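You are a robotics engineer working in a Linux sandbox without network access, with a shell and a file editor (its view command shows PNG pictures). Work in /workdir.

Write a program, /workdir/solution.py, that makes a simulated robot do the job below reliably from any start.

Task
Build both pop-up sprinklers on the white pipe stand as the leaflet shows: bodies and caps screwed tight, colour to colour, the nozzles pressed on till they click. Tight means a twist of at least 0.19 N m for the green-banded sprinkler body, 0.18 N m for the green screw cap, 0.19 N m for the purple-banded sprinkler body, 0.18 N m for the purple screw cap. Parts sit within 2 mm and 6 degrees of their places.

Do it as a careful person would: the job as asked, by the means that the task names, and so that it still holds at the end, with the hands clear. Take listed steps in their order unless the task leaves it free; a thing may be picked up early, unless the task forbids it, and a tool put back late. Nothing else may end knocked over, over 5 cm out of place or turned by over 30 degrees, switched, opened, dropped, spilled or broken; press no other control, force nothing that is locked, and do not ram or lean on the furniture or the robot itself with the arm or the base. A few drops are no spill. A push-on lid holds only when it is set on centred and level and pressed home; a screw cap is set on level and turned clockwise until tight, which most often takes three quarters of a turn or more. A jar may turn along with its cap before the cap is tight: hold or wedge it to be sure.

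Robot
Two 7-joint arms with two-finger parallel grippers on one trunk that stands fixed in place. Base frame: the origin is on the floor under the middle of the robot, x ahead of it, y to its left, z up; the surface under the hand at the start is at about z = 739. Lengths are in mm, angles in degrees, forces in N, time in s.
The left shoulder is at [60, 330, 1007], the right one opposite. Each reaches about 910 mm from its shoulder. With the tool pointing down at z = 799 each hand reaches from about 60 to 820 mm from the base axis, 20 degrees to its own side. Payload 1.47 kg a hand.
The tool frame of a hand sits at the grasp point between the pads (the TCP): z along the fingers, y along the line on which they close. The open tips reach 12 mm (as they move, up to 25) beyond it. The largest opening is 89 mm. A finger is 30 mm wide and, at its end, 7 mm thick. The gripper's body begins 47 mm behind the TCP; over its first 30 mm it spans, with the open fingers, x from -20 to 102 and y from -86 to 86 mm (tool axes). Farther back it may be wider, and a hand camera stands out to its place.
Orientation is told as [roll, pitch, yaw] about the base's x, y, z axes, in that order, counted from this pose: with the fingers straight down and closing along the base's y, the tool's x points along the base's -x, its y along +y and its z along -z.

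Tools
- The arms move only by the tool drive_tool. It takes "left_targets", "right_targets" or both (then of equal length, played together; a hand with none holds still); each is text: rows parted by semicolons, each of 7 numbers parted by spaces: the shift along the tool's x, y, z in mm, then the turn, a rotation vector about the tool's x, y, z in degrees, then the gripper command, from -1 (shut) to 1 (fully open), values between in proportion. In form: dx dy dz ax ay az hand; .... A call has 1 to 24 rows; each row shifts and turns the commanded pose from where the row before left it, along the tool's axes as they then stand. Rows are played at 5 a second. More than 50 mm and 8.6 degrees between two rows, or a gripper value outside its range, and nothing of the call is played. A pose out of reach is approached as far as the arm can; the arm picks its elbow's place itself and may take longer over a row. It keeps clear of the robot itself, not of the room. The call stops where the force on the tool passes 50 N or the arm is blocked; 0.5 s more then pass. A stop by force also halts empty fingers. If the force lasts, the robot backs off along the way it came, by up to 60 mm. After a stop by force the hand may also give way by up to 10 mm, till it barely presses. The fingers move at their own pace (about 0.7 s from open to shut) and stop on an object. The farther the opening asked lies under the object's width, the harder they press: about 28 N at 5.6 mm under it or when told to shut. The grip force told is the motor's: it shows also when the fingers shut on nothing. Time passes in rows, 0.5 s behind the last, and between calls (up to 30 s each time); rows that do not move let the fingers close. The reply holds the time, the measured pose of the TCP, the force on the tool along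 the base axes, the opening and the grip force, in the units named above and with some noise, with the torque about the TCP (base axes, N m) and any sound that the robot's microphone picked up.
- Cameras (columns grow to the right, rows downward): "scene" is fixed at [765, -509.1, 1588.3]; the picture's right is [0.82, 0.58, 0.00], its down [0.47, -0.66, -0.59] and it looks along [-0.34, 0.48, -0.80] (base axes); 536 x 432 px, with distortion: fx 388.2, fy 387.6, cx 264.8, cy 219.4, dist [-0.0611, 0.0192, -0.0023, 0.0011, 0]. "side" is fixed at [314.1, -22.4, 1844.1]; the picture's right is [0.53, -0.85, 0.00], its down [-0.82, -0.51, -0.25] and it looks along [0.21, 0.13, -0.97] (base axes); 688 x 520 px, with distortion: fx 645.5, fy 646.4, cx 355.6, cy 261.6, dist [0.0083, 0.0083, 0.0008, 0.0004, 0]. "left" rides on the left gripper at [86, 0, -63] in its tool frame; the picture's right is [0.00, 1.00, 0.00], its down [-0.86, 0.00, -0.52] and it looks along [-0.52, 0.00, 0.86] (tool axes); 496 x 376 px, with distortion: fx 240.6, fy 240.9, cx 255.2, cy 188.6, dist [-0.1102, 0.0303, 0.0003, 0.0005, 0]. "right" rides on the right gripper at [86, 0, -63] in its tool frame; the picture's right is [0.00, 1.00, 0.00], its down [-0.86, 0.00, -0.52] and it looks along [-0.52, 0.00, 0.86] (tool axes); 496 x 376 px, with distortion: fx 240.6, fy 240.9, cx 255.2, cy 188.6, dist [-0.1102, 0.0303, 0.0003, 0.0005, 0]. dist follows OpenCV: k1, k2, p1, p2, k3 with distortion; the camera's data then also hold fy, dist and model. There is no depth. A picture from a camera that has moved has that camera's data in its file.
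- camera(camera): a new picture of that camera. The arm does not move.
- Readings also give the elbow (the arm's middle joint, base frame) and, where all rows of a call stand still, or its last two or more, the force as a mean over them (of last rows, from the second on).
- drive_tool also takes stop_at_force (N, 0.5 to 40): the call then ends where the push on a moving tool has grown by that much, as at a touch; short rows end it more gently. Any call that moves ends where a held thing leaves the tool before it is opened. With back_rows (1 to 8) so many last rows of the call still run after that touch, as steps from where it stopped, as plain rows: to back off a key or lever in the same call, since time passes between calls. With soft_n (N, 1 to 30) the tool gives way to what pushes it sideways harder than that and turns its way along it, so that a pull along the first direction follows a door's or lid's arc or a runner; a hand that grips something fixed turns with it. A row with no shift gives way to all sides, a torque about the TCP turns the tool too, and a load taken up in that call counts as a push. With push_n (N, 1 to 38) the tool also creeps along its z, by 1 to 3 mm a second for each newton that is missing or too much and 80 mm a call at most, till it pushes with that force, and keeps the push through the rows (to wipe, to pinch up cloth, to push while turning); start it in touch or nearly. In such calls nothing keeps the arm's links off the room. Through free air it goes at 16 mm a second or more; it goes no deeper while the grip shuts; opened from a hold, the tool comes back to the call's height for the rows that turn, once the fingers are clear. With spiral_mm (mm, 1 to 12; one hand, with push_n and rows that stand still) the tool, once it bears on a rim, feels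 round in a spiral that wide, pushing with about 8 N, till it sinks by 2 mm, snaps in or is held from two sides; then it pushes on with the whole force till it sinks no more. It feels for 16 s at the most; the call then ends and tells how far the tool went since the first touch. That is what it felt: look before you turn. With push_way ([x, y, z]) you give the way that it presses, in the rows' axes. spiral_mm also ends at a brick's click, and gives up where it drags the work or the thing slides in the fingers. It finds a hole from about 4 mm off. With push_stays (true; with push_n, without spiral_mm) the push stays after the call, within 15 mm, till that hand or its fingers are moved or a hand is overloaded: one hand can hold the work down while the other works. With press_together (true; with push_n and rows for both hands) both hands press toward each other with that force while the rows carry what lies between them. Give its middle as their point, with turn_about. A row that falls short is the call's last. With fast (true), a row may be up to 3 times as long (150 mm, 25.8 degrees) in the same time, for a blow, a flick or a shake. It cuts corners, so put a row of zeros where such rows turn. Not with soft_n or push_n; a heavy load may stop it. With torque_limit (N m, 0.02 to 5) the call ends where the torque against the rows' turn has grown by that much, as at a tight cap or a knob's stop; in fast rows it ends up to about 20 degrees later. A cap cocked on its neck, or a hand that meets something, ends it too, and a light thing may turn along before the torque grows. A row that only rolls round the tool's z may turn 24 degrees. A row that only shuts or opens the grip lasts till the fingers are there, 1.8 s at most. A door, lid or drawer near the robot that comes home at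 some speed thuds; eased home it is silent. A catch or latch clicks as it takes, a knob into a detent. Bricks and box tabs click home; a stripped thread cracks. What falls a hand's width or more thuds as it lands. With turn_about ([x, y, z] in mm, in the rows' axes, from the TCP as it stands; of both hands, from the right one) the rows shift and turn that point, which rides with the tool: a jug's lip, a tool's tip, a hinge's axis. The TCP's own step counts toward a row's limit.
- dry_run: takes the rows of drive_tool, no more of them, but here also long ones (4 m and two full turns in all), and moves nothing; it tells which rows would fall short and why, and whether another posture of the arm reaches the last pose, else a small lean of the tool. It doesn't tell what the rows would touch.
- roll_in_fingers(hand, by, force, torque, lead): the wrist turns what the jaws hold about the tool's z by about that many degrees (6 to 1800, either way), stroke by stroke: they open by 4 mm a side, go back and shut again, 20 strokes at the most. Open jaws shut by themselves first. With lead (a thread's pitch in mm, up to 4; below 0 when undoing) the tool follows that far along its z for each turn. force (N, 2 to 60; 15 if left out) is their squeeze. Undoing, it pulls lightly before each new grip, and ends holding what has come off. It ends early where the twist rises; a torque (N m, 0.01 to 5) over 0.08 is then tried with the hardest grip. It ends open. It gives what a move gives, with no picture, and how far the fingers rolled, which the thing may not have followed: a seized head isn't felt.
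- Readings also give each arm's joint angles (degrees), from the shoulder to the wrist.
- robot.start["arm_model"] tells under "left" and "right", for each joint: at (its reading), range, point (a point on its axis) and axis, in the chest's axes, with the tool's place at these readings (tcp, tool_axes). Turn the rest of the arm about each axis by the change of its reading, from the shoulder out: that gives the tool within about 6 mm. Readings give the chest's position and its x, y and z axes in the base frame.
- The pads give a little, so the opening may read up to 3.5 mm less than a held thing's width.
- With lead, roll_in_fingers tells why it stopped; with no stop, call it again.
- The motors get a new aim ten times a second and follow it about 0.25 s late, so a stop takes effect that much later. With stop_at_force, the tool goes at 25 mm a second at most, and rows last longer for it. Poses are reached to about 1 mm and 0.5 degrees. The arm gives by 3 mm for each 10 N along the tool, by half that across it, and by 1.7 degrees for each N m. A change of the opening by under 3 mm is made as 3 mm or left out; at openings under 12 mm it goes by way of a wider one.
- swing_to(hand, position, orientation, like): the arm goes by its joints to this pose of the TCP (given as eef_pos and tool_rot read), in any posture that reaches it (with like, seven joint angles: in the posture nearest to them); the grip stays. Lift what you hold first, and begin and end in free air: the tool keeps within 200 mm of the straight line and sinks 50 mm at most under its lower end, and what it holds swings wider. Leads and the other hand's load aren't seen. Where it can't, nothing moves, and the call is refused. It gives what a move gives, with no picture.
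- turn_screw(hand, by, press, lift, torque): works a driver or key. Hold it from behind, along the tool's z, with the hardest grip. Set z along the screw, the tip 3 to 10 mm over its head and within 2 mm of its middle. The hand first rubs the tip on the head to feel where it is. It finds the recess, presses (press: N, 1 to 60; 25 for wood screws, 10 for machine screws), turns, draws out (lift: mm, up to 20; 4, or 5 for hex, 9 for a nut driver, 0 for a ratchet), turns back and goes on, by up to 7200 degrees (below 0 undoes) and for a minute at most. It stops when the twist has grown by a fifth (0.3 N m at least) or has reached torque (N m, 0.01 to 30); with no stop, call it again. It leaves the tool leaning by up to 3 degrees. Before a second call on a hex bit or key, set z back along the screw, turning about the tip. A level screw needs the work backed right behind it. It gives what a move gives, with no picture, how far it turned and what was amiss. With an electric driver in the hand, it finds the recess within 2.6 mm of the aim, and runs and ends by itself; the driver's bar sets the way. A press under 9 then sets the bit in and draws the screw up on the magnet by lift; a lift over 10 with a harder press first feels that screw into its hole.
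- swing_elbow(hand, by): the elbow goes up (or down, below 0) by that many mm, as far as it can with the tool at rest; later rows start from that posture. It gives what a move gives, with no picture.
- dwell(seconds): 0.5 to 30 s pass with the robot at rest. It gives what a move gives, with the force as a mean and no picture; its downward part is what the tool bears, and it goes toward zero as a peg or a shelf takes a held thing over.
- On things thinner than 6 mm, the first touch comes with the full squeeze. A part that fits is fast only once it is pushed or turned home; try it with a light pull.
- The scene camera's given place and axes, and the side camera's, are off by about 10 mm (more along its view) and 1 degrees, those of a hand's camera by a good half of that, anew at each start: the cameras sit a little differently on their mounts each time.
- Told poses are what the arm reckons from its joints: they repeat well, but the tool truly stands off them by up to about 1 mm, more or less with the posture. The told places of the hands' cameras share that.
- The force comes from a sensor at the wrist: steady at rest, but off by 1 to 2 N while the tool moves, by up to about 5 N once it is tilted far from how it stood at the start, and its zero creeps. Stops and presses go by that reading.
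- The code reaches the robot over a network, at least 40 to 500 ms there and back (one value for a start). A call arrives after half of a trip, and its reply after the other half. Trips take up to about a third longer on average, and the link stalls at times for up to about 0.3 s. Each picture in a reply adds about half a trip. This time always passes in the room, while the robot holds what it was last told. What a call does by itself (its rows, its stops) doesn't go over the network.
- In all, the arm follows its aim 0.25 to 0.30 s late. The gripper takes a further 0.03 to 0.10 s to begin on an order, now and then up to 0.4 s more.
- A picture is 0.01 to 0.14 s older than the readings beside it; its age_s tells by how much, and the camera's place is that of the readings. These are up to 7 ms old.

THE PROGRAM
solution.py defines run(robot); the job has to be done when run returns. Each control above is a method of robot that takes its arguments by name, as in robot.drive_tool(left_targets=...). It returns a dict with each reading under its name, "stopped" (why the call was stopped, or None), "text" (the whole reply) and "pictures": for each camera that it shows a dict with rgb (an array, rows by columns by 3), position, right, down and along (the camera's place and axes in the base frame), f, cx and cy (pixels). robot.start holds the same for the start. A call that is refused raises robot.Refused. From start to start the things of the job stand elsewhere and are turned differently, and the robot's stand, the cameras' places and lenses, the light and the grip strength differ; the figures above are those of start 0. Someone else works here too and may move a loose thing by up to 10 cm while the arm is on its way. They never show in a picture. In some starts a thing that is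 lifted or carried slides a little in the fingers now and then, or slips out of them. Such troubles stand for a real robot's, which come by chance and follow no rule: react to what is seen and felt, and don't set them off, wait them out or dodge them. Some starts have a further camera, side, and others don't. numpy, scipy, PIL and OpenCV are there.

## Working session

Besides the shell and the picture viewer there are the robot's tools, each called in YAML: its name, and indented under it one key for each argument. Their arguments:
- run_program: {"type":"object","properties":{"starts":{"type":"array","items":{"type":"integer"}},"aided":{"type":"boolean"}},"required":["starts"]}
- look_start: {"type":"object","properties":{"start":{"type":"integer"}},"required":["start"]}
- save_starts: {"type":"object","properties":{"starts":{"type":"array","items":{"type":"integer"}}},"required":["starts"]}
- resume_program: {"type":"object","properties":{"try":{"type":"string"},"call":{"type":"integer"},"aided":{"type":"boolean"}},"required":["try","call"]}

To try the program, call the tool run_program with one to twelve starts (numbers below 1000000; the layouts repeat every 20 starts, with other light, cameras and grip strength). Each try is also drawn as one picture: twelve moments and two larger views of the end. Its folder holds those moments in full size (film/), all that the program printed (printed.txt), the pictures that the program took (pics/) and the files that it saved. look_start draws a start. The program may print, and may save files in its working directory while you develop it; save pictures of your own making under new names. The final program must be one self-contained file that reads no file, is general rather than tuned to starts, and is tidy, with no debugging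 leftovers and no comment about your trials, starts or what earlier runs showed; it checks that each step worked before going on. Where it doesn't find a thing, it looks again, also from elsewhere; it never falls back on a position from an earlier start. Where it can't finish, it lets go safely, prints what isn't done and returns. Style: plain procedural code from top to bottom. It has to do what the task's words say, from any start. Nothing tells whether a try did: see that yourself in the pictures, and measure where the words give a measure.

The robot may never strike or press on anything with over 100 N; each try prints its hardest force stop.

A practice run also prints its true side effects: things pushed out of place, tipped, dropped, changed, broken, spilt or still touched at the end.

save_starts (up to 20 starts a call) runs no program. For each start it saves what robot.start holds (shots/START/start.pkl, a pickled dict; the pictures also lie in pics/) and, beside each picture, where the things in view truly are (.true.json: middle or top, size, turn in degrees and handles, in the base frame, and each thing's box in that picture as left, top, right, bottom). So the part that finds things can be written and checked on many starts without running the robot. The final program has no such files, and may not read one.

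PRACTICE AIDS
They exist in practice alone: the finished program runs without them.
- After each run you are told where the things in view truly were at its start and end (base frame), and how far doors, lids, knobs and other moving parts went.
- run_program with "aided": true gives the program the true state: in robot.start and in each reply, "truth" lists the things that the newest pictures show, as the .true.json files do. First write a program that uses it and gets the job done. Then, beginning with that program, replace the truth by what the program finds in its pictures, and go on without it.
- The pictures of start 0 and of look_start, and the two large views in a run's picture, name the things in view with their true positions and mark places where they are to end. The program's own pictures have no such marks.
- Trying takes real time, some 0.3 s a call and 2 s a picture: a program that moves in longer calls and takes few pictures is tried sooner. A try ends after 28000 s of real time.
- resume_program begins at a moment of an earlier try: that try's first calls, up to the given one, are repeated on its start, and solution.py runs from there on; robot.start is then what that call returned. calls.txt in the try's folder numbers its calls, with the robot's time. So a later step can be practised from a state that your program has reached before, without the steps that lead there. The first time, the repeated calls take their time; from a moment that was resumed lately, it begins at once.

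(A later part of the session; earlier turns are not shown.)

run_program:
  starts: [142,146,147,148,149,150,151]

```text
start 142: the program ran to its end; ended at 2339 s after 1593 calls; force stops 0; side effects: none; picture: runs/045_start142/film.png
truly, at the start (base frame, mm): white pipe stand middle [619.0, 214.0, 762.0], turned 9.0 degrees; short riser stem middle [450.0, 449.0, 785.0], turned -71.0 degrees; short riser spring middle [432.0, 255.0, 766.0], turned -39.0 degrees; wiper seal middle [569.0, 384.0, 743.0], turned -126.0 degrees; nozzle filter middle [362.0, 504.0, 747.0], turned -55.0 degrees; tall riser stem middle [684.0, -46.0, 803.0], turned 18.0 degrees; tall riser spring middle [452.0, -212.0, 795.0], turned -78.0 degrees; wiper seal middle [654.0, -140.0, 743.0], turned -44.0 degrees; nozzle filter middle [546.0, -166.0, 747.0], turned -100.0 degrees; green-banded sprinkler body middle [693.0, 498.0, 755.0], turned -35.0 degrees; green screw cap middle [503.0, 589.0, 745.0], turned 151.0 degrees; yellow spray nozzle middle [351.0, 304.0, 744.0], turned -109.0 degrees; purple-banded sprinkler body middle [500.0, -31.0, 755.0], turned 67.0 degrees; purple screw cap middle [430.0, 166.0, 745.0], turned 55.0 degrees; red spray nozzle middle [600.0, -171.0, 744.0], turned 132.0 degrees; wooden parts holder middle [446.0, -183.0, 755.0], turned -78.0 degrees
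truly, at the end (base frame, mm): white pipe stand middle [618.0, 209.0, 762.0], turned 7.0 degrees; short riser stem middle [560.0, 186.0, 843.0], turned -104.0 degrees; short riser spring middle [559.0, 187.0, 828.0], turned -58.0 degrees; wiper seal middle [560.0, 186.0, 865.0], turned -154.0 degrees; nozzle filter middle [559.0, 187.0, 884.0], turned -88.0 degrees; tall riser stem middle [679.0, 201.0, 861.0], turned 27.0 degrees; tall riser spring middle [678.0, 200.0, 845.0], turned -49.0 degrees; wiper seal middle [679.0, 200.0, 900.0], turned -30.0 degrees; nozzle filter middle [678.0, 201.0, 919.0], turned -65.0 degrees; green-banded sprinkler body middle [560.0, 187.0, 821.0], turned -158.0 degrees; green screw cap middle [560.0, 187.0, 862.0], turned -114.0 degrees; yellow spray nozzle middle [560.0, 186.0, 895.0], turned -117.0 degrees; purple-banded sprinkler body middle [679.0, 201.0, 838.0], turned -49.0 degrees; purple screw cap middle [679.0, 201.0, 897.0], turned -162.0 degrees; red spray nozzle middle [679.0, 201.0, 930.0], turned 170.0 degrees; wooden parts holder middle [395.0, 543.0, 755.0], turned -82.0 degrees
Both sprinklers are built.

start 146: the program ran to its end; ended at 3117 s after 1706 calls; force stops 0; side effects: none; picture: runs/045_start146/film.png
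truly, at the start (base frame, mm): white pipe stand middle [475.0, 192.0, 772.0], turned -178.0 degrees; short riser stem middle [264.0, 313.0, 795.0], turned -148.0 degrees; short riser spring middle [292.0, 135.0, 775.0], turned 39.0 degrees; wiper seal middle [365.0, 486.0, 752.0], turned -60.0 degrees; nozzle filter middle [381.0, 450.0, 756.0], turned -62.0 degrees; tall riser stem middle [432.0, -265.0, 812.0], turned -76.0 degrees; tall riser spring middle [549.0, -314.0, 805.0], turned -117.0 degrees; wiper seal middle [384.0, -393.0, 752.0], turned 74.0 degrees; nozzle filter middle [348.0, -288.0, 756.0], turned -107.0 degrees; green-banded sprinkler body middle [438.0, 470.0, 764.0], turned -25.0 degrees; green screw cap middle [445.0, 368.0, 754.0], turned 103.0 degrees; yellow spray nozzle middle [241.0, 433.0, 754.0], turned 69.0 degrees; purple-banded sprinkler body middle [477.0, -190.0, 764.0], turned 176.0 degrees; purple screw cap middle [441.0, -60.0, 754.0], turned -42.0 degrees; red spray nozzle middle [355.0, -23.0, 754.0], turned -132.0 degrees; wooden parts holder middle [304.0, 418.0, 764.0], turned -80.0 degrees
truly, at the end (base frame, mm): white pipe stand middle [468.0, 194.0, 772.0], turned -180.0 degrees; short riser stem middle [528.0, 210.0, 853.0], turned -123.0 degrees; short riser spring middle [529.0, 210.0, 837.0], turned 62.0 degrees; wiper seal middle [408.0, 208.0, 909.0], turned 170.0 degrees; nozzle filter middle [408.0, 208.0, 928.0], turned -98.0 degrees; tall riser stem middle [408.0, 208.0, 870.0], turned -51.0 degrees; tall riser spring middle [408.0, 207.0, 855.0], turned -65.0 degrees; wiper seal middle [528.0, 209.0, 874.0], turned 137.0 degrees; green-banded sprinkler body middle [528.0, 209.0, 830.0], turned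 22.0 degrees; green screw cap middle [528.0, 209.0, 871.0], turned -145.0 degrees; yellow spray nozzle middle [528.0, 209.0, 904.0], turned 24.0 degrees; purple-banded sprinkler body middle [408.0, 208.0, 848.0], turned 23.0 degrees; purple screw cap middle [408.0, 208.0, 906.0], turned 119.0 degrees; red spray nozzle middle [407.0, 208.0, 939.0], turned -94.0 degrees; wooden parts holder middle [304.0, 418.0, 764.0], turned -80.0 degrees; elbow box middle [817.0, 626.0, 785.0], turned -85.0 degrees
Both sprinklers are built.

start 147: the program ran to its end; ended at 2537 s after 1690 calls; force stops 0; side effects: none; picture: runs/045_start147/film.png
truly, at the start (base frame, mm): white pipe stand middle [560.0, 5.0, 757.0], turned -92.0 degrees; short riser stem middle [569.0, 240.0, 780.0], turned -13.0 degrees; short riser spring middle [616.0, 391.0, 760.0], turned 72.0 degrees; wiper seal middle [462.0, 191.0, 737.0], turned -12.0 degrees; nozzle filter middle [484.0, 476.0, 741.0], turned 168.0 degrees; tall riser stem middle [435.0, -389.0, 797.0], turned 38.0 degrees; tall riser spring middle [276.0, -345.0, 789.0], turned -93.0 degrees; wiper seal middle [363.0, -290.0, 737.0], turned -123.0 degrees; nozzle filter middle [368.0, -393.0, 741.0], turned -80.0 degrees; green-banded sprinkler body middle [479.0, 368.0, 749.0], turned 107.0 degrees; green screw cap middle [400.0, 79.0, 739.0], turned 75.0 degrees; yellow spray nozzle middle [464.0, 279.0, 739.0], turned -158.0 degrees; purple-banded sprinkler body middle [318.0, -215.0, 749.0], turned 170.0 degrees; purple screw cap middle [530.0, -290.0, 739.0], turned 6.0 degrees; red spray nozzle middle [355.0, -58.0, 739.0], turned 7.0 degrees; wooden parts holder middle [278.0, -315.0,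 749.0], turned -93.0 degrees
truly, at the end (base frame, mm): white pipe stand middle [558.0, 2.0, 757.0], turned -92.0 degrees; short riser stem middle [544.0, 63.0, 838.0], turned -33.0 degrees; short riser spring middle [544.0, 62.0, 822.0], turned 36.0 degrees; wiper seal middle [545.0, 63.0, 859.0], turned -21.0 degrees; nozzle filter middle [544.0, 64.0, 878.0], turned 125.0 degrees; tall riser stem middle [540.0, -57.0, 855.0], turned 73.0 degrees; tall riser spring middle [541.0, -58.0, 839.0], turned -78.0 degrees; wiper seal middle [541.0, -57.0, 894.0], turned -114.0 degrees; green-banded sprinkler body middle [545.0, 63.0, 815.0], turned -14.0 degrees; green screw cap middle [545.0, 63.0, 856.0], turned -156.0 degrees; yellow spray nozzle middle [544.0, 63.0, 889.0], turned 174.0 degrees; purple-banded sprinkler body middle [541.0, -57.0, 832.0], turned 90.0 degrees; purple screw cap middle [541.0, -57.0, 891.0], turned 173.0 degrees; red spray nozzle middle [540.0, -57.0, 924.0], turned 21.0 degrees; wooden parts holder middle [380.0, 386.0, 749.0], turned -94.0 degrees
Trying again: the short stem has left the fingers.
Both sprinklers are built.

start 148: the program ran to its end; ended at 2850 s after 1969 calls; force stops 0; side effects: none; picture: runs/045_start148/film.png
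truly, at the start (base frame, mm): white pipe stand middle [458.0, 99.0, 769.0], turned -90.0 degrees; short riser stem middle [642.0, 138.0, 792.0], turned 82.0 degrees; short riser spring middle [400.0, 344.0, 773.0], turned -143.0 degrees; wiper seal middle [278.0, 324.0, 750.0], turned 5.0 degrees; nozzle filter middle [333.0, 196.0, 754.0], turned -118.0 degrees; tall riser stem middle [278.0, 104.0, 810.0], turned -175.0 degrees; tall riser spring middle [379.0, -273.0, 802.0], turned -95.0 degrees; wiper seal middle [509.0, -137.0, 750.0], turned -145.0 degrees; nozzle filter middle [282.0, -376.0, 754.0], turned -114.0 degrees; green-banded sprinkler body middle [478.0, 477.0, 762.0], turned 172.0 degrees; green screw cap middle [463.0, 395.0, 752.0], turned 130.0 degrees; yellow spray nozzle middle [277.0, 151.0, 751.0], turned -170.0 degrees; purple-banded sprinkler body middle [560.0, -325.0, 762.0], turned -83.0 degrees; purple screw cap middle [424.0, -87.0, 752.0], turned -111.0 degrees; red spray nozzle middle [324.0, 91.0, 751.0], turned -26.0 degrees; wooden parts holder middle [381.0, -243.0, 762.0], turned -95.0 degrees
truly, at the end (base frame, mm): white pipe stand middle [465.0, 101.0, 769.0], turned -94.0 degrees; short riser stem middle [454.0, 162.0, 851.0], turned 74.0 degrees; short riser spring middle [453.0, 161.0, 835.0], turned -177.0 degrees; wiper seal middle [454.0, 162.0, 872.0], turned -30.0 degrees; nozzle filter middle [454.0, 163.0, 891.0], turned -133.0 degrees; tall riser stem middle [444.0, 43.0, 868.0], turned 160.0 degrees; tall riser spring middle [444.0, 42.0, 852.0], turned -84.0 degrees; wiper seal middle [444.0, 43.0, 907.0], turned -138.0 degrees; nozzle filter middle [444.0, 42.0, 926.0], turned -68.0 degrees; green-banded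 sprinkler body middle [454.0, 162.0, 828.0], turned -25.0 degrees; green screw cap middle [454.0, 162.0, 869.0], turned -126.0 degrees; yellow spray nozzle middle [454.0, 162.0, 902.0], turned 173.0 degrees; purple-banded sprinkler body middle [445.0, 42.0, 845.0], turned 72.0 degrees; purple screw cap middle [445.0, 42.0, 904.0], turned 32.0 degrees; red spray nozzle middle [444.0, 43.0, 937.0], turned -47.0 degrees; wooden parts holder middle [323.0, 427.0, 762.0], turned -89.0 degrees
Both sprinklers are built.

start 149: the program ran to its end; ended at 3119 s after 1844 calls; force stops 0; side effects: none; picture: runs/045_start149/film.png
truly, at the start (base frame, mm): white pipe stand middle [553.0, 222.0, 759.0], turned -81.0 degrees; short riser stem middle [411.0, 402.0, 782.0], turned -17.0 degrees; short riser spring middle [282.0, 417.0, 763.0], turned 149.0 degrees; wiper seal middle [494.0, 420.0, 740.0], turned -147.0 degrees; nozzle filter middle [318.0, 258.0, 744.0], turned 71.0 degrees; tall riser stem middle [611.0, 30.0, 800.0], turned -178.0 degrees; tall riser spring middle [482.0, -223.0, 792.0], turned -70.0 degrees; wiper seal middle [655.0, -32.0, 740.0], turned -170.0 degrees; nozzle filter middle [640.0, -62.0, 744.0], turned -178.0 degrees; green-banded sprinkler body middle [513.0, 554.0, 752.0], turned 49.0 degrees; green screw cap middle [391.0, 256.0, 742.0], turned 33.0 degrees; yellow spray nozzle middle [420.0, 497.0, 741.0], turned 30.0 degrees; purple-banded sprinkler body middle [649.0, -150.0, 752.0], turned 79.0 degrees; purple screw cap middle [761.0, -18.0, 742.0], turned 112.0 degrees; red spray nozzle middle [704.0, 161.0, 741.0], turned 5.0 degrees; wooden parts holder middle [472.0, -194.0, 752.0], turned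 -70.0 degrees
truly, at the end (base frame, mm): white pipe stand middle [550.0, 217.0, 759.0], turned -85.0 degrees; short riser stem middle [529.0, 276.0, 841.0], turned -38.0 degrees; short riser spring middle [528.0, 276.0, 825.0], turned 167.0 degrees; wiper seal middle [529.0, 275.0, 862.0], turned -96.0 degrees; nozzle filter middle [529.0, 276.0, 881.0], turned 82.0 degrees; tall riser stem middle [541.0, 157.0, 858.0], turned -173.0 degrees; tall riser spring middle [541.0, 156.0, 842.0], turned -35.0 degrees; wiper seal middle [541.0, 156.0, 897.0], turned -87.0 degrees; green-banded sprinkler body middle [530.0, 275.0, 818.0], turned -154.0 degrees; green screw cap middle [530.0, 275.0, 859.0], turned 175.0 degrees; yellow spray nozzle middle [529.0, 276.0, 892.0], turned 5.0 degrees; purple-banded sprinkler body middle [541.0, 156.0, 835.0], turned 74.0 degrees; purple screw cap middle [541.0, 156.0, 894.0], turned -160.0 degrees; red spray nozzle middle [541.0, 157.0, 927.0], turned 30.0 degrees; wooden parts holder middle [343.0, 537.0, 752.0], turned -78.0 degrees
Trying again: the purple body is not under the hand.
Trying again: the purple body is not where it was.
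Trying again: the seal has left the fingers.
Both sprinklers are built.

start 150: the program ran to its end; ended at 2833 s after 1632 calls; force stops 0; side effects: none; picture: runs/045_start150/film.png
truly, at the start (base frame, mm): white pipe stand middle [576.0, 135.0, 774.0], turned -84.0 degrees; short riser stem middle [625.0, 370.0, 797.0], turned -155.0 degrees; short riser spring middle [680.0, 420.0, 777.0], turned -175.0 degrees; wiper seal middle [410.0, 186.0, 754.0], turned -172.0 degrees; nozzle filter middle [516.0, 557.0, 758.0], turned 52.0 degrees; tall riser stem middle [658.0, -186.0, 814.0], turned 138.0 degrees; tall riser spring middle [457.0, -311.0, 806.0], turned -112.0 degrees; wiper seal middle [713.0, -30.0, 754.0], turned 54.0 degrees; nozzle filter middle [754.0, -116.0, 758.0], turned -154.0 degrees; green-banded sprinkler body middle [489.0, 404.0, 766.0], turned -99.0 degrees; green screw cap middle [427.0, -2.0, 756.0], turned -72.0 degrees; yellow spray nozzle middle [451.0, 145.0, 756.0], turned -179.0 degrees; purple-banded sprinkler body middle [719.0, 122.0, 766.0], turned -101.0 degrees; purple screw cap middle [594.0, -259.0, 756.0], turned -114.0 degrees; red spray nozzle middle [428.0, 301.0, 756.0], turned 70.0 degrees; wooden parts holder middle [403.0, 478.0, 766.0], turned -84.0 degrees
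truly, at the end (base frame, mm): white pipe stand middle [573.0, 136.0, 774.0], turned -84.0 degrees; short riser stem middle [552.0, 194.0, 855.0], turned 175.0 degrees; short riser spring middle [551.0, 195.0, 839.0], turned 151.0 degrees; wiper seal middle [551.0, 194.0, 876.0], turned -170.0 degrees; nozzle filter middle [551.0, 194.0, 895.0], turned 10.0 degrees; tall riser stem middle [563.0, 74.0, 872.0], turned 176.0 degrees; tall riser spring middle [563.0, 75.0, 856.0], turned 52.0 degrees; wiper seal middle [564.0, 75.0, 911.0], turned 66.0 degrees; nozzle filter middle [563.0, 74.0, 930.0], turned -130.0 degrees; green-banded sprinkler body middle [552.0, 194.0, 832.0], turned 165.0 degrees; green screw cap middle [552.0, 194.0, 873.0], turned 86.0 degrees; yellow spray nozzle middle [552.0, 194.0, 906.0], turned 173.0 degrees; purple-banded sprinkler body middle [564.0, 74.0, 849.0], turned -176.0 degrees; purple screw cap middle [564.0, 74.0, 908.0], turned 57.0 degrees; red spray nozzle middle [564.0, 74.0, 941.0], turned 42.0 degrees; wooden parts holder middle [403.0, 478.0, 766.0], turned -84.0 degrees
Both sprinklers are built.

start 151: the program ran to its end; ended at 2522 s after 1671 calls; force stops 0; side effects: none; picture: runs/045_start151/film.png
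truly, at the start (base frame, mm): white pipe stand middle [415.0, 214.0, 765.0], turned 108.0 degrees; short riser stem middle [604.0, 191.0, 788.0], turned -14.0 degrees; short riser spring middle [468.0, 548.0, 768.0], turned 105.0 degrees; wiper seal middle [644.0, 333.0, 745.0], turned -42.0 degrees; nozzle filter middle [307.0, 362.0, 749.0], turned 110.0 degrees; tall riser stem middle [393.0, -24.0, 805.0], turned 121.0 degrees; tall riser spring middle [569.0, -104.0, 798.0], turned -53.0 degrees; wiper seal middle [718.0, 71.0, 745.0], turned -53.0 degrees; nozzle filter middle [667.0, -68.0, 749.0], turned -123.0 degrees; green-banded sprinkler body middle [577.0, 499.0, 757.0], turned -85.0 degrees; green screw cap middle [468.0, 471.0, 747.0], turned -72.0 degrees; yellow spray nozzle middle [612.0, 140.0, 747.0], turned -109.0 degrees; purple-banded sprinkler body middle [700.0, -246.0, 757.0], turned 22.0 degrees; purple screw cap middle [552.0, -272.0, 747.0], turned -80.0 degrees; red spray nozzle middle [547.0, -206.0, 747.0], turned -174.0 degrees; wooden parts holder middle [551.0, -80.0, 757.0], turned -53.0 degrees
truly, at the end (base frame, mm): white pipe stand middle [408.0, 214.0, 765.0], turned 108.0 degrees; short riser stem middle [440.0, 162.0, 846.0], turned -22.0 degrees; short riser spring middle [440.0, 162.0, 830.0], turned 44.0 degrees; wiper seal middle [405.0, 275.0, 903.0], turned -52.0 degrees; nozzle filter middle [405.0, 276.0, 922.0], turned 89.0 degrees; tall riser stem middle [405.0, 276.0, 864.0], turned 152.0 degrees; tall riser spring middle [406.0, 276.0, 848.0], turned -4.0 degrees; wiper seal middle [440.0, 162.0, 868.0], turned -58.0 degrees; nozzle filter middle [440.0, 162.0, 887.0], turned -88.0 degrees; green-banded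 sprinkler body middle [441.0, 162.0, 823.0], turned 161.0 degrees; green screw cap middle [441.0, 162.0, 865.0], turned 31.0 degrees; yellow spray nozzle middle [440.0, 162.0, 899.0], turned -122.0 degrees; purple-banded sprinkler body middle [404.0, 276.0, 841.0], turned 100.0 degrees; purple screw cap middle [404.0, 276.0, 900.0], turned 69.0 degrees; red spray nozzle middle [405.0, 276.0, 933.0], turned -136.0 degrees; wooden parts holder middle [328.0, 491.0, 757.0], turned -78.0 degrees
Both sprinklers are built.
```

run_program:
  starts: [152,153,154,155,156,157,158]

```text
start 152: the program ran to its end; ended at 2990 s after 1868 calls; force stops 225, the hardest at 84 N; side effects: none; picture: runs/046_start152/film.png
truly, at the start (base frame, mm): white pipe stand middle [590.0, 82.0, 770.0], turned -52.0 degrees; short riser stem middle [400.0, 323.0, 793.0], turned 122.0 degrees; short riser spring middle [314.0, 260.0, 773.0], turned -11.0 degrees; wiper seal middle [547.0, 491.0, 750.0], turned 94.0 degrees; nozzle filter middle [518.0, 305.0, 754.0], turned -167.0 degrees; tall riser stem middle [568.0, -253.0, 810.0], turned -48.0 degrees; tall riser spring middle [507.0, -294.0, 803.0], turned -79.0 degrees; wiper seal middle [518.0, -143.0, 750.0], turned -44.0 degrees; nozzle filter middle [571.0, -206.0, 754.0], turned -112.0 degrees; green-banded sprinkler body middle [472.0, 370.0, 762.0], turned -164.0 degrees; green screw cap middle [469.0, 444.0, 752.0], turned -57.0 degrees; yellow spray nozzle middle [372.0, 133.0, 752.0], turned 98.0 degrees; purple-banded sprinkler body middle [843.0, -193.0, 762.0], turned -126.0 degrees; purple screw cap middle [389.0, -205.0, 752.0], turned 180.0 degrees; red spray nozzle middle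 [831.0, -94.0, 752.0], turned 44.0 degrees; wooden parts holder middle [501.0, -265.0, 762.0], turned -79.0 degrees
truly, at the end (base frame, mm): white pipe stand middle [556.0, 34.0, 770.0], turned -31.0 degrees; short riser stem middle [489.0, -16.0, 793.0], turned 63.0 degrees; short riser spring middle [490.0, -17.0, 777.0], turned -30.0 degrees; wiper seal middle [490.0, -17.0, 814.0], turned 36.0 degrees; nozzle filter middle [518.0, 305.0, 754.0], turned -167.0 degrees; tall riser stem middle [599.0, -9.0, 868.0], turned -3.0 degrees; tall riser spring middle [600.0, -9.0, 853.0], turned 51.0 degrees; wiper seal middle [518.0, -143.0, 750.0], turned -44.0 degrees; nozzle filter middle [571.0, -206.0, 754.0], turned -112.0 degrees; green-banded sprinkler body middle [497.0, 53.0, 828.0], turned 42.0 degrees; green screw cap middle [469.0, 444.0, 752.0], turned -57.0 degrees; yellow spray nozzle middle [372.0, 133.0, 752.0], turned 98.0 degrees; purple-banded sprinkler body middle [599.0, -10.0, 845.0], turned -154.0 degrees; purple screw cap middle [389.0, -205.0, 752.0], turned 180.0 degrees; red spray nozzle middle [831.0, -94.0, 752.0], turned 44.0 degrees; wooden parts holder middle [375.0, 427.0, 762.0], turned -81.0 degrees
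Trying again: the purple body is not under the hand.
Trying again: the purple body is not where it was.
Trying again: the tall spring has left the fingers.
Trying again: the seal does not go in.
Trying again: the left arm did not get there.
Trying again: the left arm did not get there.
Trying again: the left arm did not get there.
Trying again: the left arm did not get there.
Trying again: the left arm did not get there.
Trying again: the left arm did not get there.
Trying again: the left arm did not get there.
Trying again: the left arm did not get there.
Trying again: the left arm did not get there.
Trying again: the left arm did not get there.
Trying again: the left arm did not get there.
Trying again: the left arm did not get there.
Trying again: the left arm did not get there.
Trying again: the left arm did not get there.
Trying again: the left arm did not get there.
Trying again: the left arm did not get there.
Trying again: the left arm did not get there.
Trying again: the left arm did not get there.
Trying again: the left arm did not get there.
Trying again: the left arm did not get there.
Trying again: the left arm did not get there.
Trying again: the left arm did not get there.
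Trying again: the left arm did not get there.
Trying again: the left arm did not get there.
Stopped: the seal of the green sprinkler could not be fitted. Not done: seal (green), seal (purple), cap (green), cap (purple), filter (green), filter (purple), nozzle (green), nozzle (purple)

start 153: the program ran to its end; ended at 2561 s after 1658 calls; force stops 0; side effects: none; picture: runs/046_start153/film.png
truly, at the start (base frame, mm): white pipe stand middle [572.0, 80.0, 768.0], turned -84.0 degrees; short riser stem middle [320.0, 313.0, 791.0], turned 136.0 degrees; short riser spring middle [475.0, 247.0, 771.0], turned 111.0 degrees; wiper seal middle [401.0, 268.0, 749.0], turned 65.0 degrees; nozzle filter middle [421.0, 326.0, 753.0], turned 25.0 degrees; tall riser stem middle [361.0, 115.0, 809.0], turned -123.0 degrees; tall riser spring middle [458.0, -324.0, 801.0], turned -115.0 degrees; wiper seal middle [754.0, 19.0, 749.0], turned 1.0 degrees; nozzle filter middle [536.0, -381.0, 753.0], turned 173.0 degrees; green-banded sprinkler body middle [474.0, 397.0, 760.0], turned 97.0 degrees; green screw cap middle [685.0, 421.0, 751.0], turned 167.0 degrees; yellow spray nozzle middle [410.0, 45.0, 750.0], turned -175.0 degrees; purple-banded sprinkler body middle [658.0, -130.0, 760.0], turned -129.0 degrees; purple screw cap middle [665.0, -348.0, 751.0], turned -29.0 degrees; red spray nozzle middle [446.0, -67.0, 750.0], turned 74.0 degrees; wooden parts holder middle [353.0, 421.0, 761.0], turned -79.0 degrees
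truly, at the end (base frame, mm): white pipe stand middle [577.0, 76.0, 768.0], turned -88.0 degrees; short riser stem middle [560.0, 135.0, 849.0], turned 104.0 degrees; short riser spring middle [560.0, 135.0, 833.0], turned 89.0 degrees; wiper seal middle [561.0, 135.0, 871.0], turned 43.0 degrees; nozzle filter middle [559.0, 135.0, 890.0], turned 4.0 degrees; tall riser stem middle [564.0, 16.0, 867.0], turned -154.0 degrees; wiper seal middle [564.0, 15.0, 906.0], turned -22.0 degrees; nozzle filter middle [564.0, 15.0, 925.0], turned -145.0 degrees; green-banded sprinkler body middle [560.0, 135.0, 826.0], turned 121.0 degrees; green screw cap middle [560.0, 135.0, 868.0], turned -82.0 degrees; yellow spray nozzle middle [560.0, 135.0, 901.0], turned -161.0 degrees; purple-banded sprinkler body middle [565.0, 15.0, 844.0], turned 143.0 degrees; purple screw cap middle [565.0, 15.0, 903.0], turned 147.0 degrees; red spray nozzle middle [564.0, 16.0, 936.0], turned 79.0 degrees; wooden parts holder middle [353.0, 421.0, 761.0], turned -79.0 degrees
Both sprinklers are built.

start 154: the program ran to its end; ended at 2615 s after 1744 calls; force stops 0; side effects: none; picture: runs/046_start154/film.png
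truly, at the start (base frame, mm): white pipe stand middle [573.0, 239.0, 768.0], turned -83.0 degrees; short riser stem middle [711.0, 277.0, 791.0], turned 54.0 degrees; short riser spring middle [514.0, 578.0, 771.0], turned -98.0 degrees; wiper seal middle [408.0, 229.0, 748.0], turned 52.0 degrees; nozzle filter middle [563.0, 437.0, 752.0], turned -47.0 degrees; tall riser stem middle [608.0, -170.0, 808.0], turned 13.0 degrees; tall riser spring middle [489.0, -168.0, 800.0], turned -68.0 degrees; wiper seal middle [452.0, -270.0, 748.0], turned -97.0 degrees; nozzle filter middle [382.0, 84.0, 752.0], turned -33.0 degrees; green-banded sprinkler body middle [543.0, 497.0, 760.0], turned 177.0 degrees; green screw cap middle [758.0, 153.0, 750.0], turned 24.0 degrees; yellow spray nozzle middle [412.0, 397.0, 750.0], turned -139.0 degrees; purple-banded sprinkler body middle [780.0, -144.0, 760.0], turned 44.0 degrees; purple screw cap middle [616.0, 42.0, 750.0], turned 61.0 degrees; red spray nozzle middle [769.0, 70.0, 750.0], turned 9.0 degrees; wooden parts holder middle [478.0, -140.0, 760.0], turned -68.0 degrees
truly, at the end (base frame, mm): white pipe stand middle [562.0, 236.0, 768.0], turned -85.0 degrees; short riser stem middle [542.0, 294.0, 849.0], turned 54.0 degrees; short riser spring middle [543.0, 294.0, 833.0], turned -135.0 degrees; wiper seal middle [541.0, 294.0, 870.0], turned 61.0 degrees; nozzle filter middle [543.0, 294.0, 889.0], turned -64.0 degrees; tall riser stem middle [553.0, 175.0, 866.0], turned 43.0 degrees; tall riser spring middle [554.0, 174.0, 850.0], turned -50.0 degrees; wiper seal middle [554.0, 175.0, 905.0], turned -59.0 degrees; green-banded sprinkler body middle [542.0, 294.0, 826.0], turned 35.0 degrees; green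 screw cap middle [542.0, 294.0, 867.0], turned 177.0 degrees; yellow spray nozzle middle [542.0, 295.0, 900.0], turned -148.0 degrees; purple-banded sprinkler body middle [553.0, 175.0, 843.0], turned 175.0 degrees; purple screw cap middle [553.0, 175.0, 902.0], turned -161.0 degrees; red spray nozzle middle [553.0, 175.0, 935.0], turned 129.0 degrees; wooden parts holder middle [430.0, 516.0, 760.0], turned -86.0 degrees
Trying again: the purple body is not under the hand.
Trying again: the purple body is not where it was.
Both sprinklers are built.

start 155: the program ran to its end; ended at 3155 s after 1975 calls; force stops 0; side effects: none; picture: runs/046_start155/film.png
truly, at the start (base frame, mm): white pipe stand middle [602.0, 141.0, 757.0], turned -99.0 degrees; short riser stem middle [780.0, 238.0, 780.0], turned -109.0 degrees; short riser spring middle [502.0, 526.0, 761.0], turned -48.0 degrees; wiper seal middle [623.0, 328.0, 738.0], turned -122.0 degrees; nozzle filter middle [556.0, 484.0, 742.0], turned -125.0 degrees; tall riser stem middle [408.0, -375.0, 798.0], turned -176.0 degrees; tall riser spring middle [346.0, -215.0, 790.0], turned -104.0 degrees; wiper seal middle [531.0, -147.0, 738.0], turned 39.0 degrees; nozzle filter middle [456.0, -147.0, 742.0], turned 37.0 degrees; green-banded sprinkler body middle [755.0, 319.0, 749.0], turned -161.0 degrees; green screw cap middle [750.0, 493.0, 740.0], turned 104.0 degrees; yellow spray nozzle middle [720.0, 417.0, 739.0], turned 27.0 degrees; purple-banded sprinkler body middle [522.0, -322.0, 749.0], turned 51.0 degrees; purple screw cap middle [747.0, -243.0, 740.0], turned -128.0 degrees; red spray nozzle middle [665.0, -128.0, 739.0], turned 97.0 degrees; wooden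 parts holder middle [548.0, 416.0, 750.0], turned -97.0 degrees
truly, at the end (base frame, mm): white pipe stand middle [598.0, 144.0, 757.0], turned -100.0 degrees; short riser stem middle [593.0, 205.0, 838.0], turned -123.0 degrees; short riser spring middle [593.0, 204.0, 823.0], turned -88.0 degrees; wiper seal middle [594.0, 205.0, 860.0], turned -143.0 degrees; nozzle filter middle [594.0, 205.0, 879.0], turned 178.0 degrees; tall riser stem middle [574.0, 87.0, 856.0], turned -142.0 degrees; tall riser spring middle [574.0, 87.0, 840.0], turned -75.0 degrees; wiper seal middle [574.0, 87.0, 895.0], turned 54.0 degrees; nozzle filter middle [574.0, 86.0, 914.0], turned 50.0 degrees; green-banded sprinkler body middle [594.0, 205.0, 815.0], turned -142.0 degrees; green screw cap middle [594.0, 205.0, 857.0], turned -138.0 degrees; yellow spray nozzle middle [593.0, 205.0, 890.0], turned 90.0 degrees; purple-banded sprinkler body middle [574.0, 87.0, 833.0], turned 173.0 degrees; purple screw cap middle [574.0, 87.0, 892.0], turned 36.0 degrees; red spray nozzle middle [574.0, 87.0, 925.0], turned 112.0 degrees; wooden parts holder middle [548.0, 416.0, 750.0], turned -97.0 degrees
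Trying again: the purple body has left the fingers.
Trying again: the seal is not under the hand.
Trying again: the seal is not where it was.
Trying again: the yellow nozzle has left the fingers.
Both sprinklers are built.

start 156: the program ran to its end; ended at 2648 s after 1818 calls; force stops 0; side effects: none; picture: runs/046_start156/film.png
truly, at the start (base frame, mm): white pipe stand middle [440.0, -67.0, 776.0], turned 59.0 degrees; short riser stem middle [584.0, 199.0, 799.0], turned 1.0 degrees; short riser spring middle [524.0, 314.0, 779.0], turned -107.0 degrees; wiper seal middle [461.0, 140.0, 757.0], turned 157.0 degrees; nozzle filter middle [416.0, 335.0, 761.0], turned 174.0 degrees; tall riser stem middle [565.0, -358.0, 817.0], turned -152.0 degrees; tall riser spring middle [292.0, -384.0, 809.0], turned -97.0 degrees; wiper seal middle [382.0, -421.0, 757.0], turned -83.0 degrees; nozzle filter middle [251.0, -444.0, 761.0], turned 83.0 degrees; green-banded sprinkler body middle [379.0, 200.0, 768.0], turned -168.0 degrees; green screw cap middle [255.0, 159.0, 759.0], turned -79.0 degrees; yellow spray nozzle middle [574.0, 311.0, 758.0], turned -23.0 degrees; purple-banded sprinkler body middle [237.0, -153.0, 768.0], turned 100.0 degrees; purple screw cap middle [451.0, -494.0, 759.0], turned 119.0 degrees; red spray nozzle middle [628.0, -311.0, 758.0], turned -2.0 degrees; wooden parts holder middle [296.0, -355.0, 769.0], turned -97.0 degrees
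truly, at the end (base frame, mm): white pipe stand middle [438.0, -65.0, 776.0], turned 56.0 degrees; short riser stem middle [416.0, -122.0, 857.0], turned -49.0 degrees; short riser spring middle [417.0, -123.0, 841.0], turned -170.0 degrees; wiper seal middle [483.0, -23.0, 914.0], turned 130.0 degrees; nozzle filter middle [482.0, -23.0, 933.0], turned 136.0 degrees; tall riser stem middle [483.0, -23.0, 875.0], turned -131.0 degrees; tall riser spring middle [483.0, -23.0, 859.0], turned -53.0 degrees; wiper seal middle [417.0, -123.0, 879.0], turned -49.0 degrees; nozzle filter middle [417.0, -122.0, 898.0], turned 130.0 degrees; green-banded sprinkler body middle [417.0, -123.0, 834.0], turned -53.0 degrees; green screw cap middle [417.0, -123.0, 876.0], turned 20.0 degrees; yellow spray nozzle middle [416.0, -122.0, 909.0], turned -75.0 degrees; purple-banded sprinkler body middle [484.0, -23.0, 852.0], turned -45.0 degrees; purple screw cap middle [484.0, -23.0, 911.0], turned -50.0 degrees; red spray nozzle middle [482.0, -24.0, 944.0], turned 35.0 degrees
Both sprinklers are built.

start 157: the program ran to its end; ended at 3223 s after 1731 calls; force stops 0; side effects: none; picture: runs/046_start157/film.png
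truly, at the start (base frame, mm): white pipe stand middle [612.0, -108.0, 765.0], turned 80.0 degrees; short riser stem middle [797.0, 149.0, 788.0], turned 112.0 degrees; short riser spring middle [465.0, 268.0, 768.0], turned -44.0 degrees; wiper seal middle [438.0, 39.0, 745.0], turned 143.0 degrees; nozzle filter middle [735.0, 76.0, 749.0], turned 158.0 degrees; tall riser stem middle [423.0, -98.0, 805.0], turned 13.0 degrees; tall riser spring middle [406.0, -409.0, 798.0], turned -142.0 degrees; wiper seal middle [660.0, -309.0, 745.0], turned 82.0 degrees; nozzle filter middle [337.0, -474.0, 749.0], turned -43.0 degrees; green-banded sprinkler body middle [471.0, 217.0, 757.0], turned -139.0 degrees; green screw cap middle [623.0, 86.0, 747.0], turned 162.0 degrees; yellow spray nozzle middle [648.0, 151.0, 747.0], turned -21.0 degrees; purple-banded sprinkler body middle [675.0, -413.0, 757.0], turned 35.0 degrees; purple screw cap middle [385.0, -228.0, 747.0], turned -127.0 degrees; red spray nozzle middle [340.0, -122.0, 747.0], turned 23.0 degrees; wooden parts holder middle [430.0, -390.0, 757.0], turned -142.0 degrees
truly, at the end (base frame, mm): white pipe stand middle [612.0, -109.0, 765.0], turned 80.0 degrees; short riser stem middle [615.0, -171.0, 846.0], turned 82.0 degrees; short riser spring middle [615.0, -171.0, 830.0], turned -99.0 degrees; wiper seal middle [638.0, -53.0, 903.0], turned 103.0 degrees; nozzle filter middle [638.0, -53.0, 921.0], turned 140.0 degrees; tall riser stem middle [637.0, -53.0, 863.0], turned -11.0 degrees; wiper seal middle [616.0, -171.0, 868.0], turned 85.0 degrees; nozzle filter middle [616.0, -171.0, 887.0], turned -2.0 degrees; green-banded sprinkler body middle [616.0, -171.0, 823.0], turned -112.0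 degrees; green screw cap middle [616.0, -171.0, 865.0], turned -74.0 degrees; yellow spray nozzle middle [615.0, -171.0, 897.0], turned -58.0 degrees; purple-banded sprinkler body middle [637.0, -53.0, 841.0], turned -109.0 degrees; purple screw cap middle [637.0, -53.0, 900.0], turned 19.0 degrees; red spray nozzle middle [637.0, -54.0, 932.0], turned 16.0 degrees; wooden parts holder middle [430.0, -390.0, 757.0], turned -142.0 degrees
Both sprinklers are built.

start 158: the program ran to its end; ended at 2483 s after 1649 calls; force stops 0; side effects: none; picture: runs/046_start158/film.png
truly, at the start (base frame, mm): white pipe stand middle [676.0, 34.0, 759.0], turned -109.0 degrees; short riser stem middle [828.0, 253.0, 782.0], turned -82.0 degrees; short riser spring middle [605.0, 271.0, 763.0], turned 141.0 degrees; wiper seal middle [765.0, 322.0, 740.0], turned -40.0 degrees; nozzle filter middle [541.0, 463.0, 744.0], turned -102.0 degrees; tall riser stem middle [450.0, -418.0, 800.0], turned -6.0 degrees; tall riser spring middle [359.0, -370.0, 792.0], turned -91.0 degrees; wiper seal middle [521.0, -267.0, 740.0], turned -32.0 degrees; nozzle filter middle [644.0, -326.0, 744.0], turned -138.0 degrees; green-banded sprinkler body middle [466.0, 217.0, 752.0], turned -139.0 degrees; green screw cap middle [502.0, 92.0, 742.0], turned -18.0 degrees; yellow spray nozzle middle [491.0, 350.0, 741.0], turned 55.0 degrees; purple-banded sprinkler body middle [420.0, -199.0, 752.0], turned -150.0 degrees; purple screw cap middle [448.0, -16.0, 742.0], turned 176.0 degrees; red spray nozzle middle [536.0, -145.0, 741.0], turned 146.0 degrees; wooden parts holder middle [360.0, -340.0, 752.0], turned -91.0 degrees
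truly, at the end (base frame, mm): white pipe stand middle [675.0, 33.0, 759.0], turned -110.0 degrees; short riser stem middle [680.0, 95.0, 840.0], turned -98.0 degrees; short riser spring middle [681.0, 95.0, 825.0], turned 112.0 degrees; wiper seal middle [680.0, 95.0, 862.0], turned -62.0 degrees; nozzle filter middle [680.0, 95.0, 881.0], turned -138.0 degrees; tall riser stem middle [640.0, -19.0, 858.0], turned 172.0 degrees; tall riser spring middle [640.0, -20.0, 842.0], turned 94.0 degrees; wiper seal middle [641.0, -18.0, 897.0], turned -26.0 degrees; nozzle filter middle [640.0, -19.0, 916.0], turned -110.0 degrees; green-banded sprinkler body middle [681.0, 95.0, 818.0], turned 92.0 degrees; green screw cap middle [681.0, 95.0, 859.0], turned 133.0 degrees; yellow spray nozzle middle [680.0, 95.0, 892.0], turned 50.0 degrees; purple-banded sprinkler body middle [640.0, -18.0, 835.0], turned -34.0 degrees; purple screw cap middle [640.0, -18.0, 894.0], turned -63.0 degrees; red spray nozzle middle [640.0, -19.0, 927.0], turned 160.0 degrees
Both sprinklers are built.
```

```bash
cd /workdir; for s in 146 147 149; do echo $s; ls runs/045_start$s/pics/*.png | wc -l; ls runs/045_start$s/pics/*.png | tail -42 | xargs -n1 basename | tr '\n' ' '; echo; done; cat $(ls runs/045_start146/pics/*.json | tail -1); ls dev
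```

```text
146
166
595_left.png 598_left.png 602_left.png 607_left.png 614_left.png 624_left.png 632_left.png 689_left.png 692_left.png 695_left.png 698_left.png 701_left.png 704_left.png 708_left.png 714_left.png 723_left.png 766_left.png 769_left.png 775_right.png 778_right.png 781_right.png 784_right.png 790_right.png 800_right.png 809_right.png 864_right.png 867_right.png 871_right.png 875_right.png 880_right.png 887_right.png 894_right.png 906_left.png 909_left.png 912_left.png 915_left.png 920_left.png 933_left.png 939_left.png 993_left.png 996_left.png 999_left.png 
147
174
592_left.png 595_left.png 598_left.png 602_left.png 611_left.png 617_left.png 661_left.png 664_left.png 669_right.png 672_right.png 676_right.png 679_right.png 683_right.png 689_right.png 696_right.png 753_right.png 756_right.png 763_left.png 766_left.png 769_left.png 772_left.png 776_left.png 782_left.png 790_left.png 831_left.png 834_left.png 840_right.png 843_right.png 846_right.png 849_right.png 854_right.png 860_right.png 869_right.png 923_right.png 926_right.png 933_left.png 936_left.png 939_left.png 942_left.png 946_left.png 952_left.png 958_left.png 
149
196
629_left.png 632_left.png 636_left.png 643_left.png 650_left.png 695_left.png 698_left.png 701_left.png 704_left.png 707_left.png 710_left.png 715_left.png 724_left.png 730_left.png 785_left.png 788_left.png 791_left.png 794_left.png 798_left.png 801_left.png 806_left.png 812_left.png 819_left.png 862_left.png 865_left.png 868_left.png 871_left.png 875_left.png 881_left.png 887_left.png 895_left.png 903_left.png 959_left.png 962_left.png 965_left.png 968_left.png 971_left.png 974_left.png 979_left.png 985_left.png 994_left.png 999_left.png 
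{"position": [424.7, 119.9, 1045.3], "right": [-0.9851, -0.1719, -0.0041], "down": [-0.1494, 0.8439, 0.5153], "along": [-0.0852, 0.5083, -0.857], "f": 240.6, "cx": 255.2, "cy": 188.6, "fy": 240.9, "dist": [-0.1102, 0.0303, 0.0003, 0.0005, 0], "model": "radial", "age_s": 0.015}c1.py
c2.py
c3.py
c4.py
crop.py
d1.py
d2.py
e1.py
e2.py
e3.py
e4.py
e5.py
e6.py
e7.py
e8.py
e9.py
ed.py
f1.py
f2.py
final_042.py
final_045.py
fl.sh
h_flip.py
h_hand.py
h_resume.py
h_swing.py
h_tamp.py
kin.py
lib0.py
man0.py
mont.py
off.py
par0.pkl
par1.pkl
par2.pkl
ref.pkl
show.py
st.py
sum.py
t1.py
t10.py
t11.py
t12.py
t13.py
t14.py
t15.py
t16.py
t17.py
t18.py
t19.py
t2.py
t3.py
t30.py
t31.py
t32.py
t33.py
t34.py
t35.py
t36.py
t37.py
t38.py
t39.py
t4.py
t40.py
t41.py
t42.py
t43.py
t5.py
t50.py
t51.py
t52.py
t53.py
t6.py
t60.py
t61.py
t7.py
t8.py
t9.py
vis0.py
```

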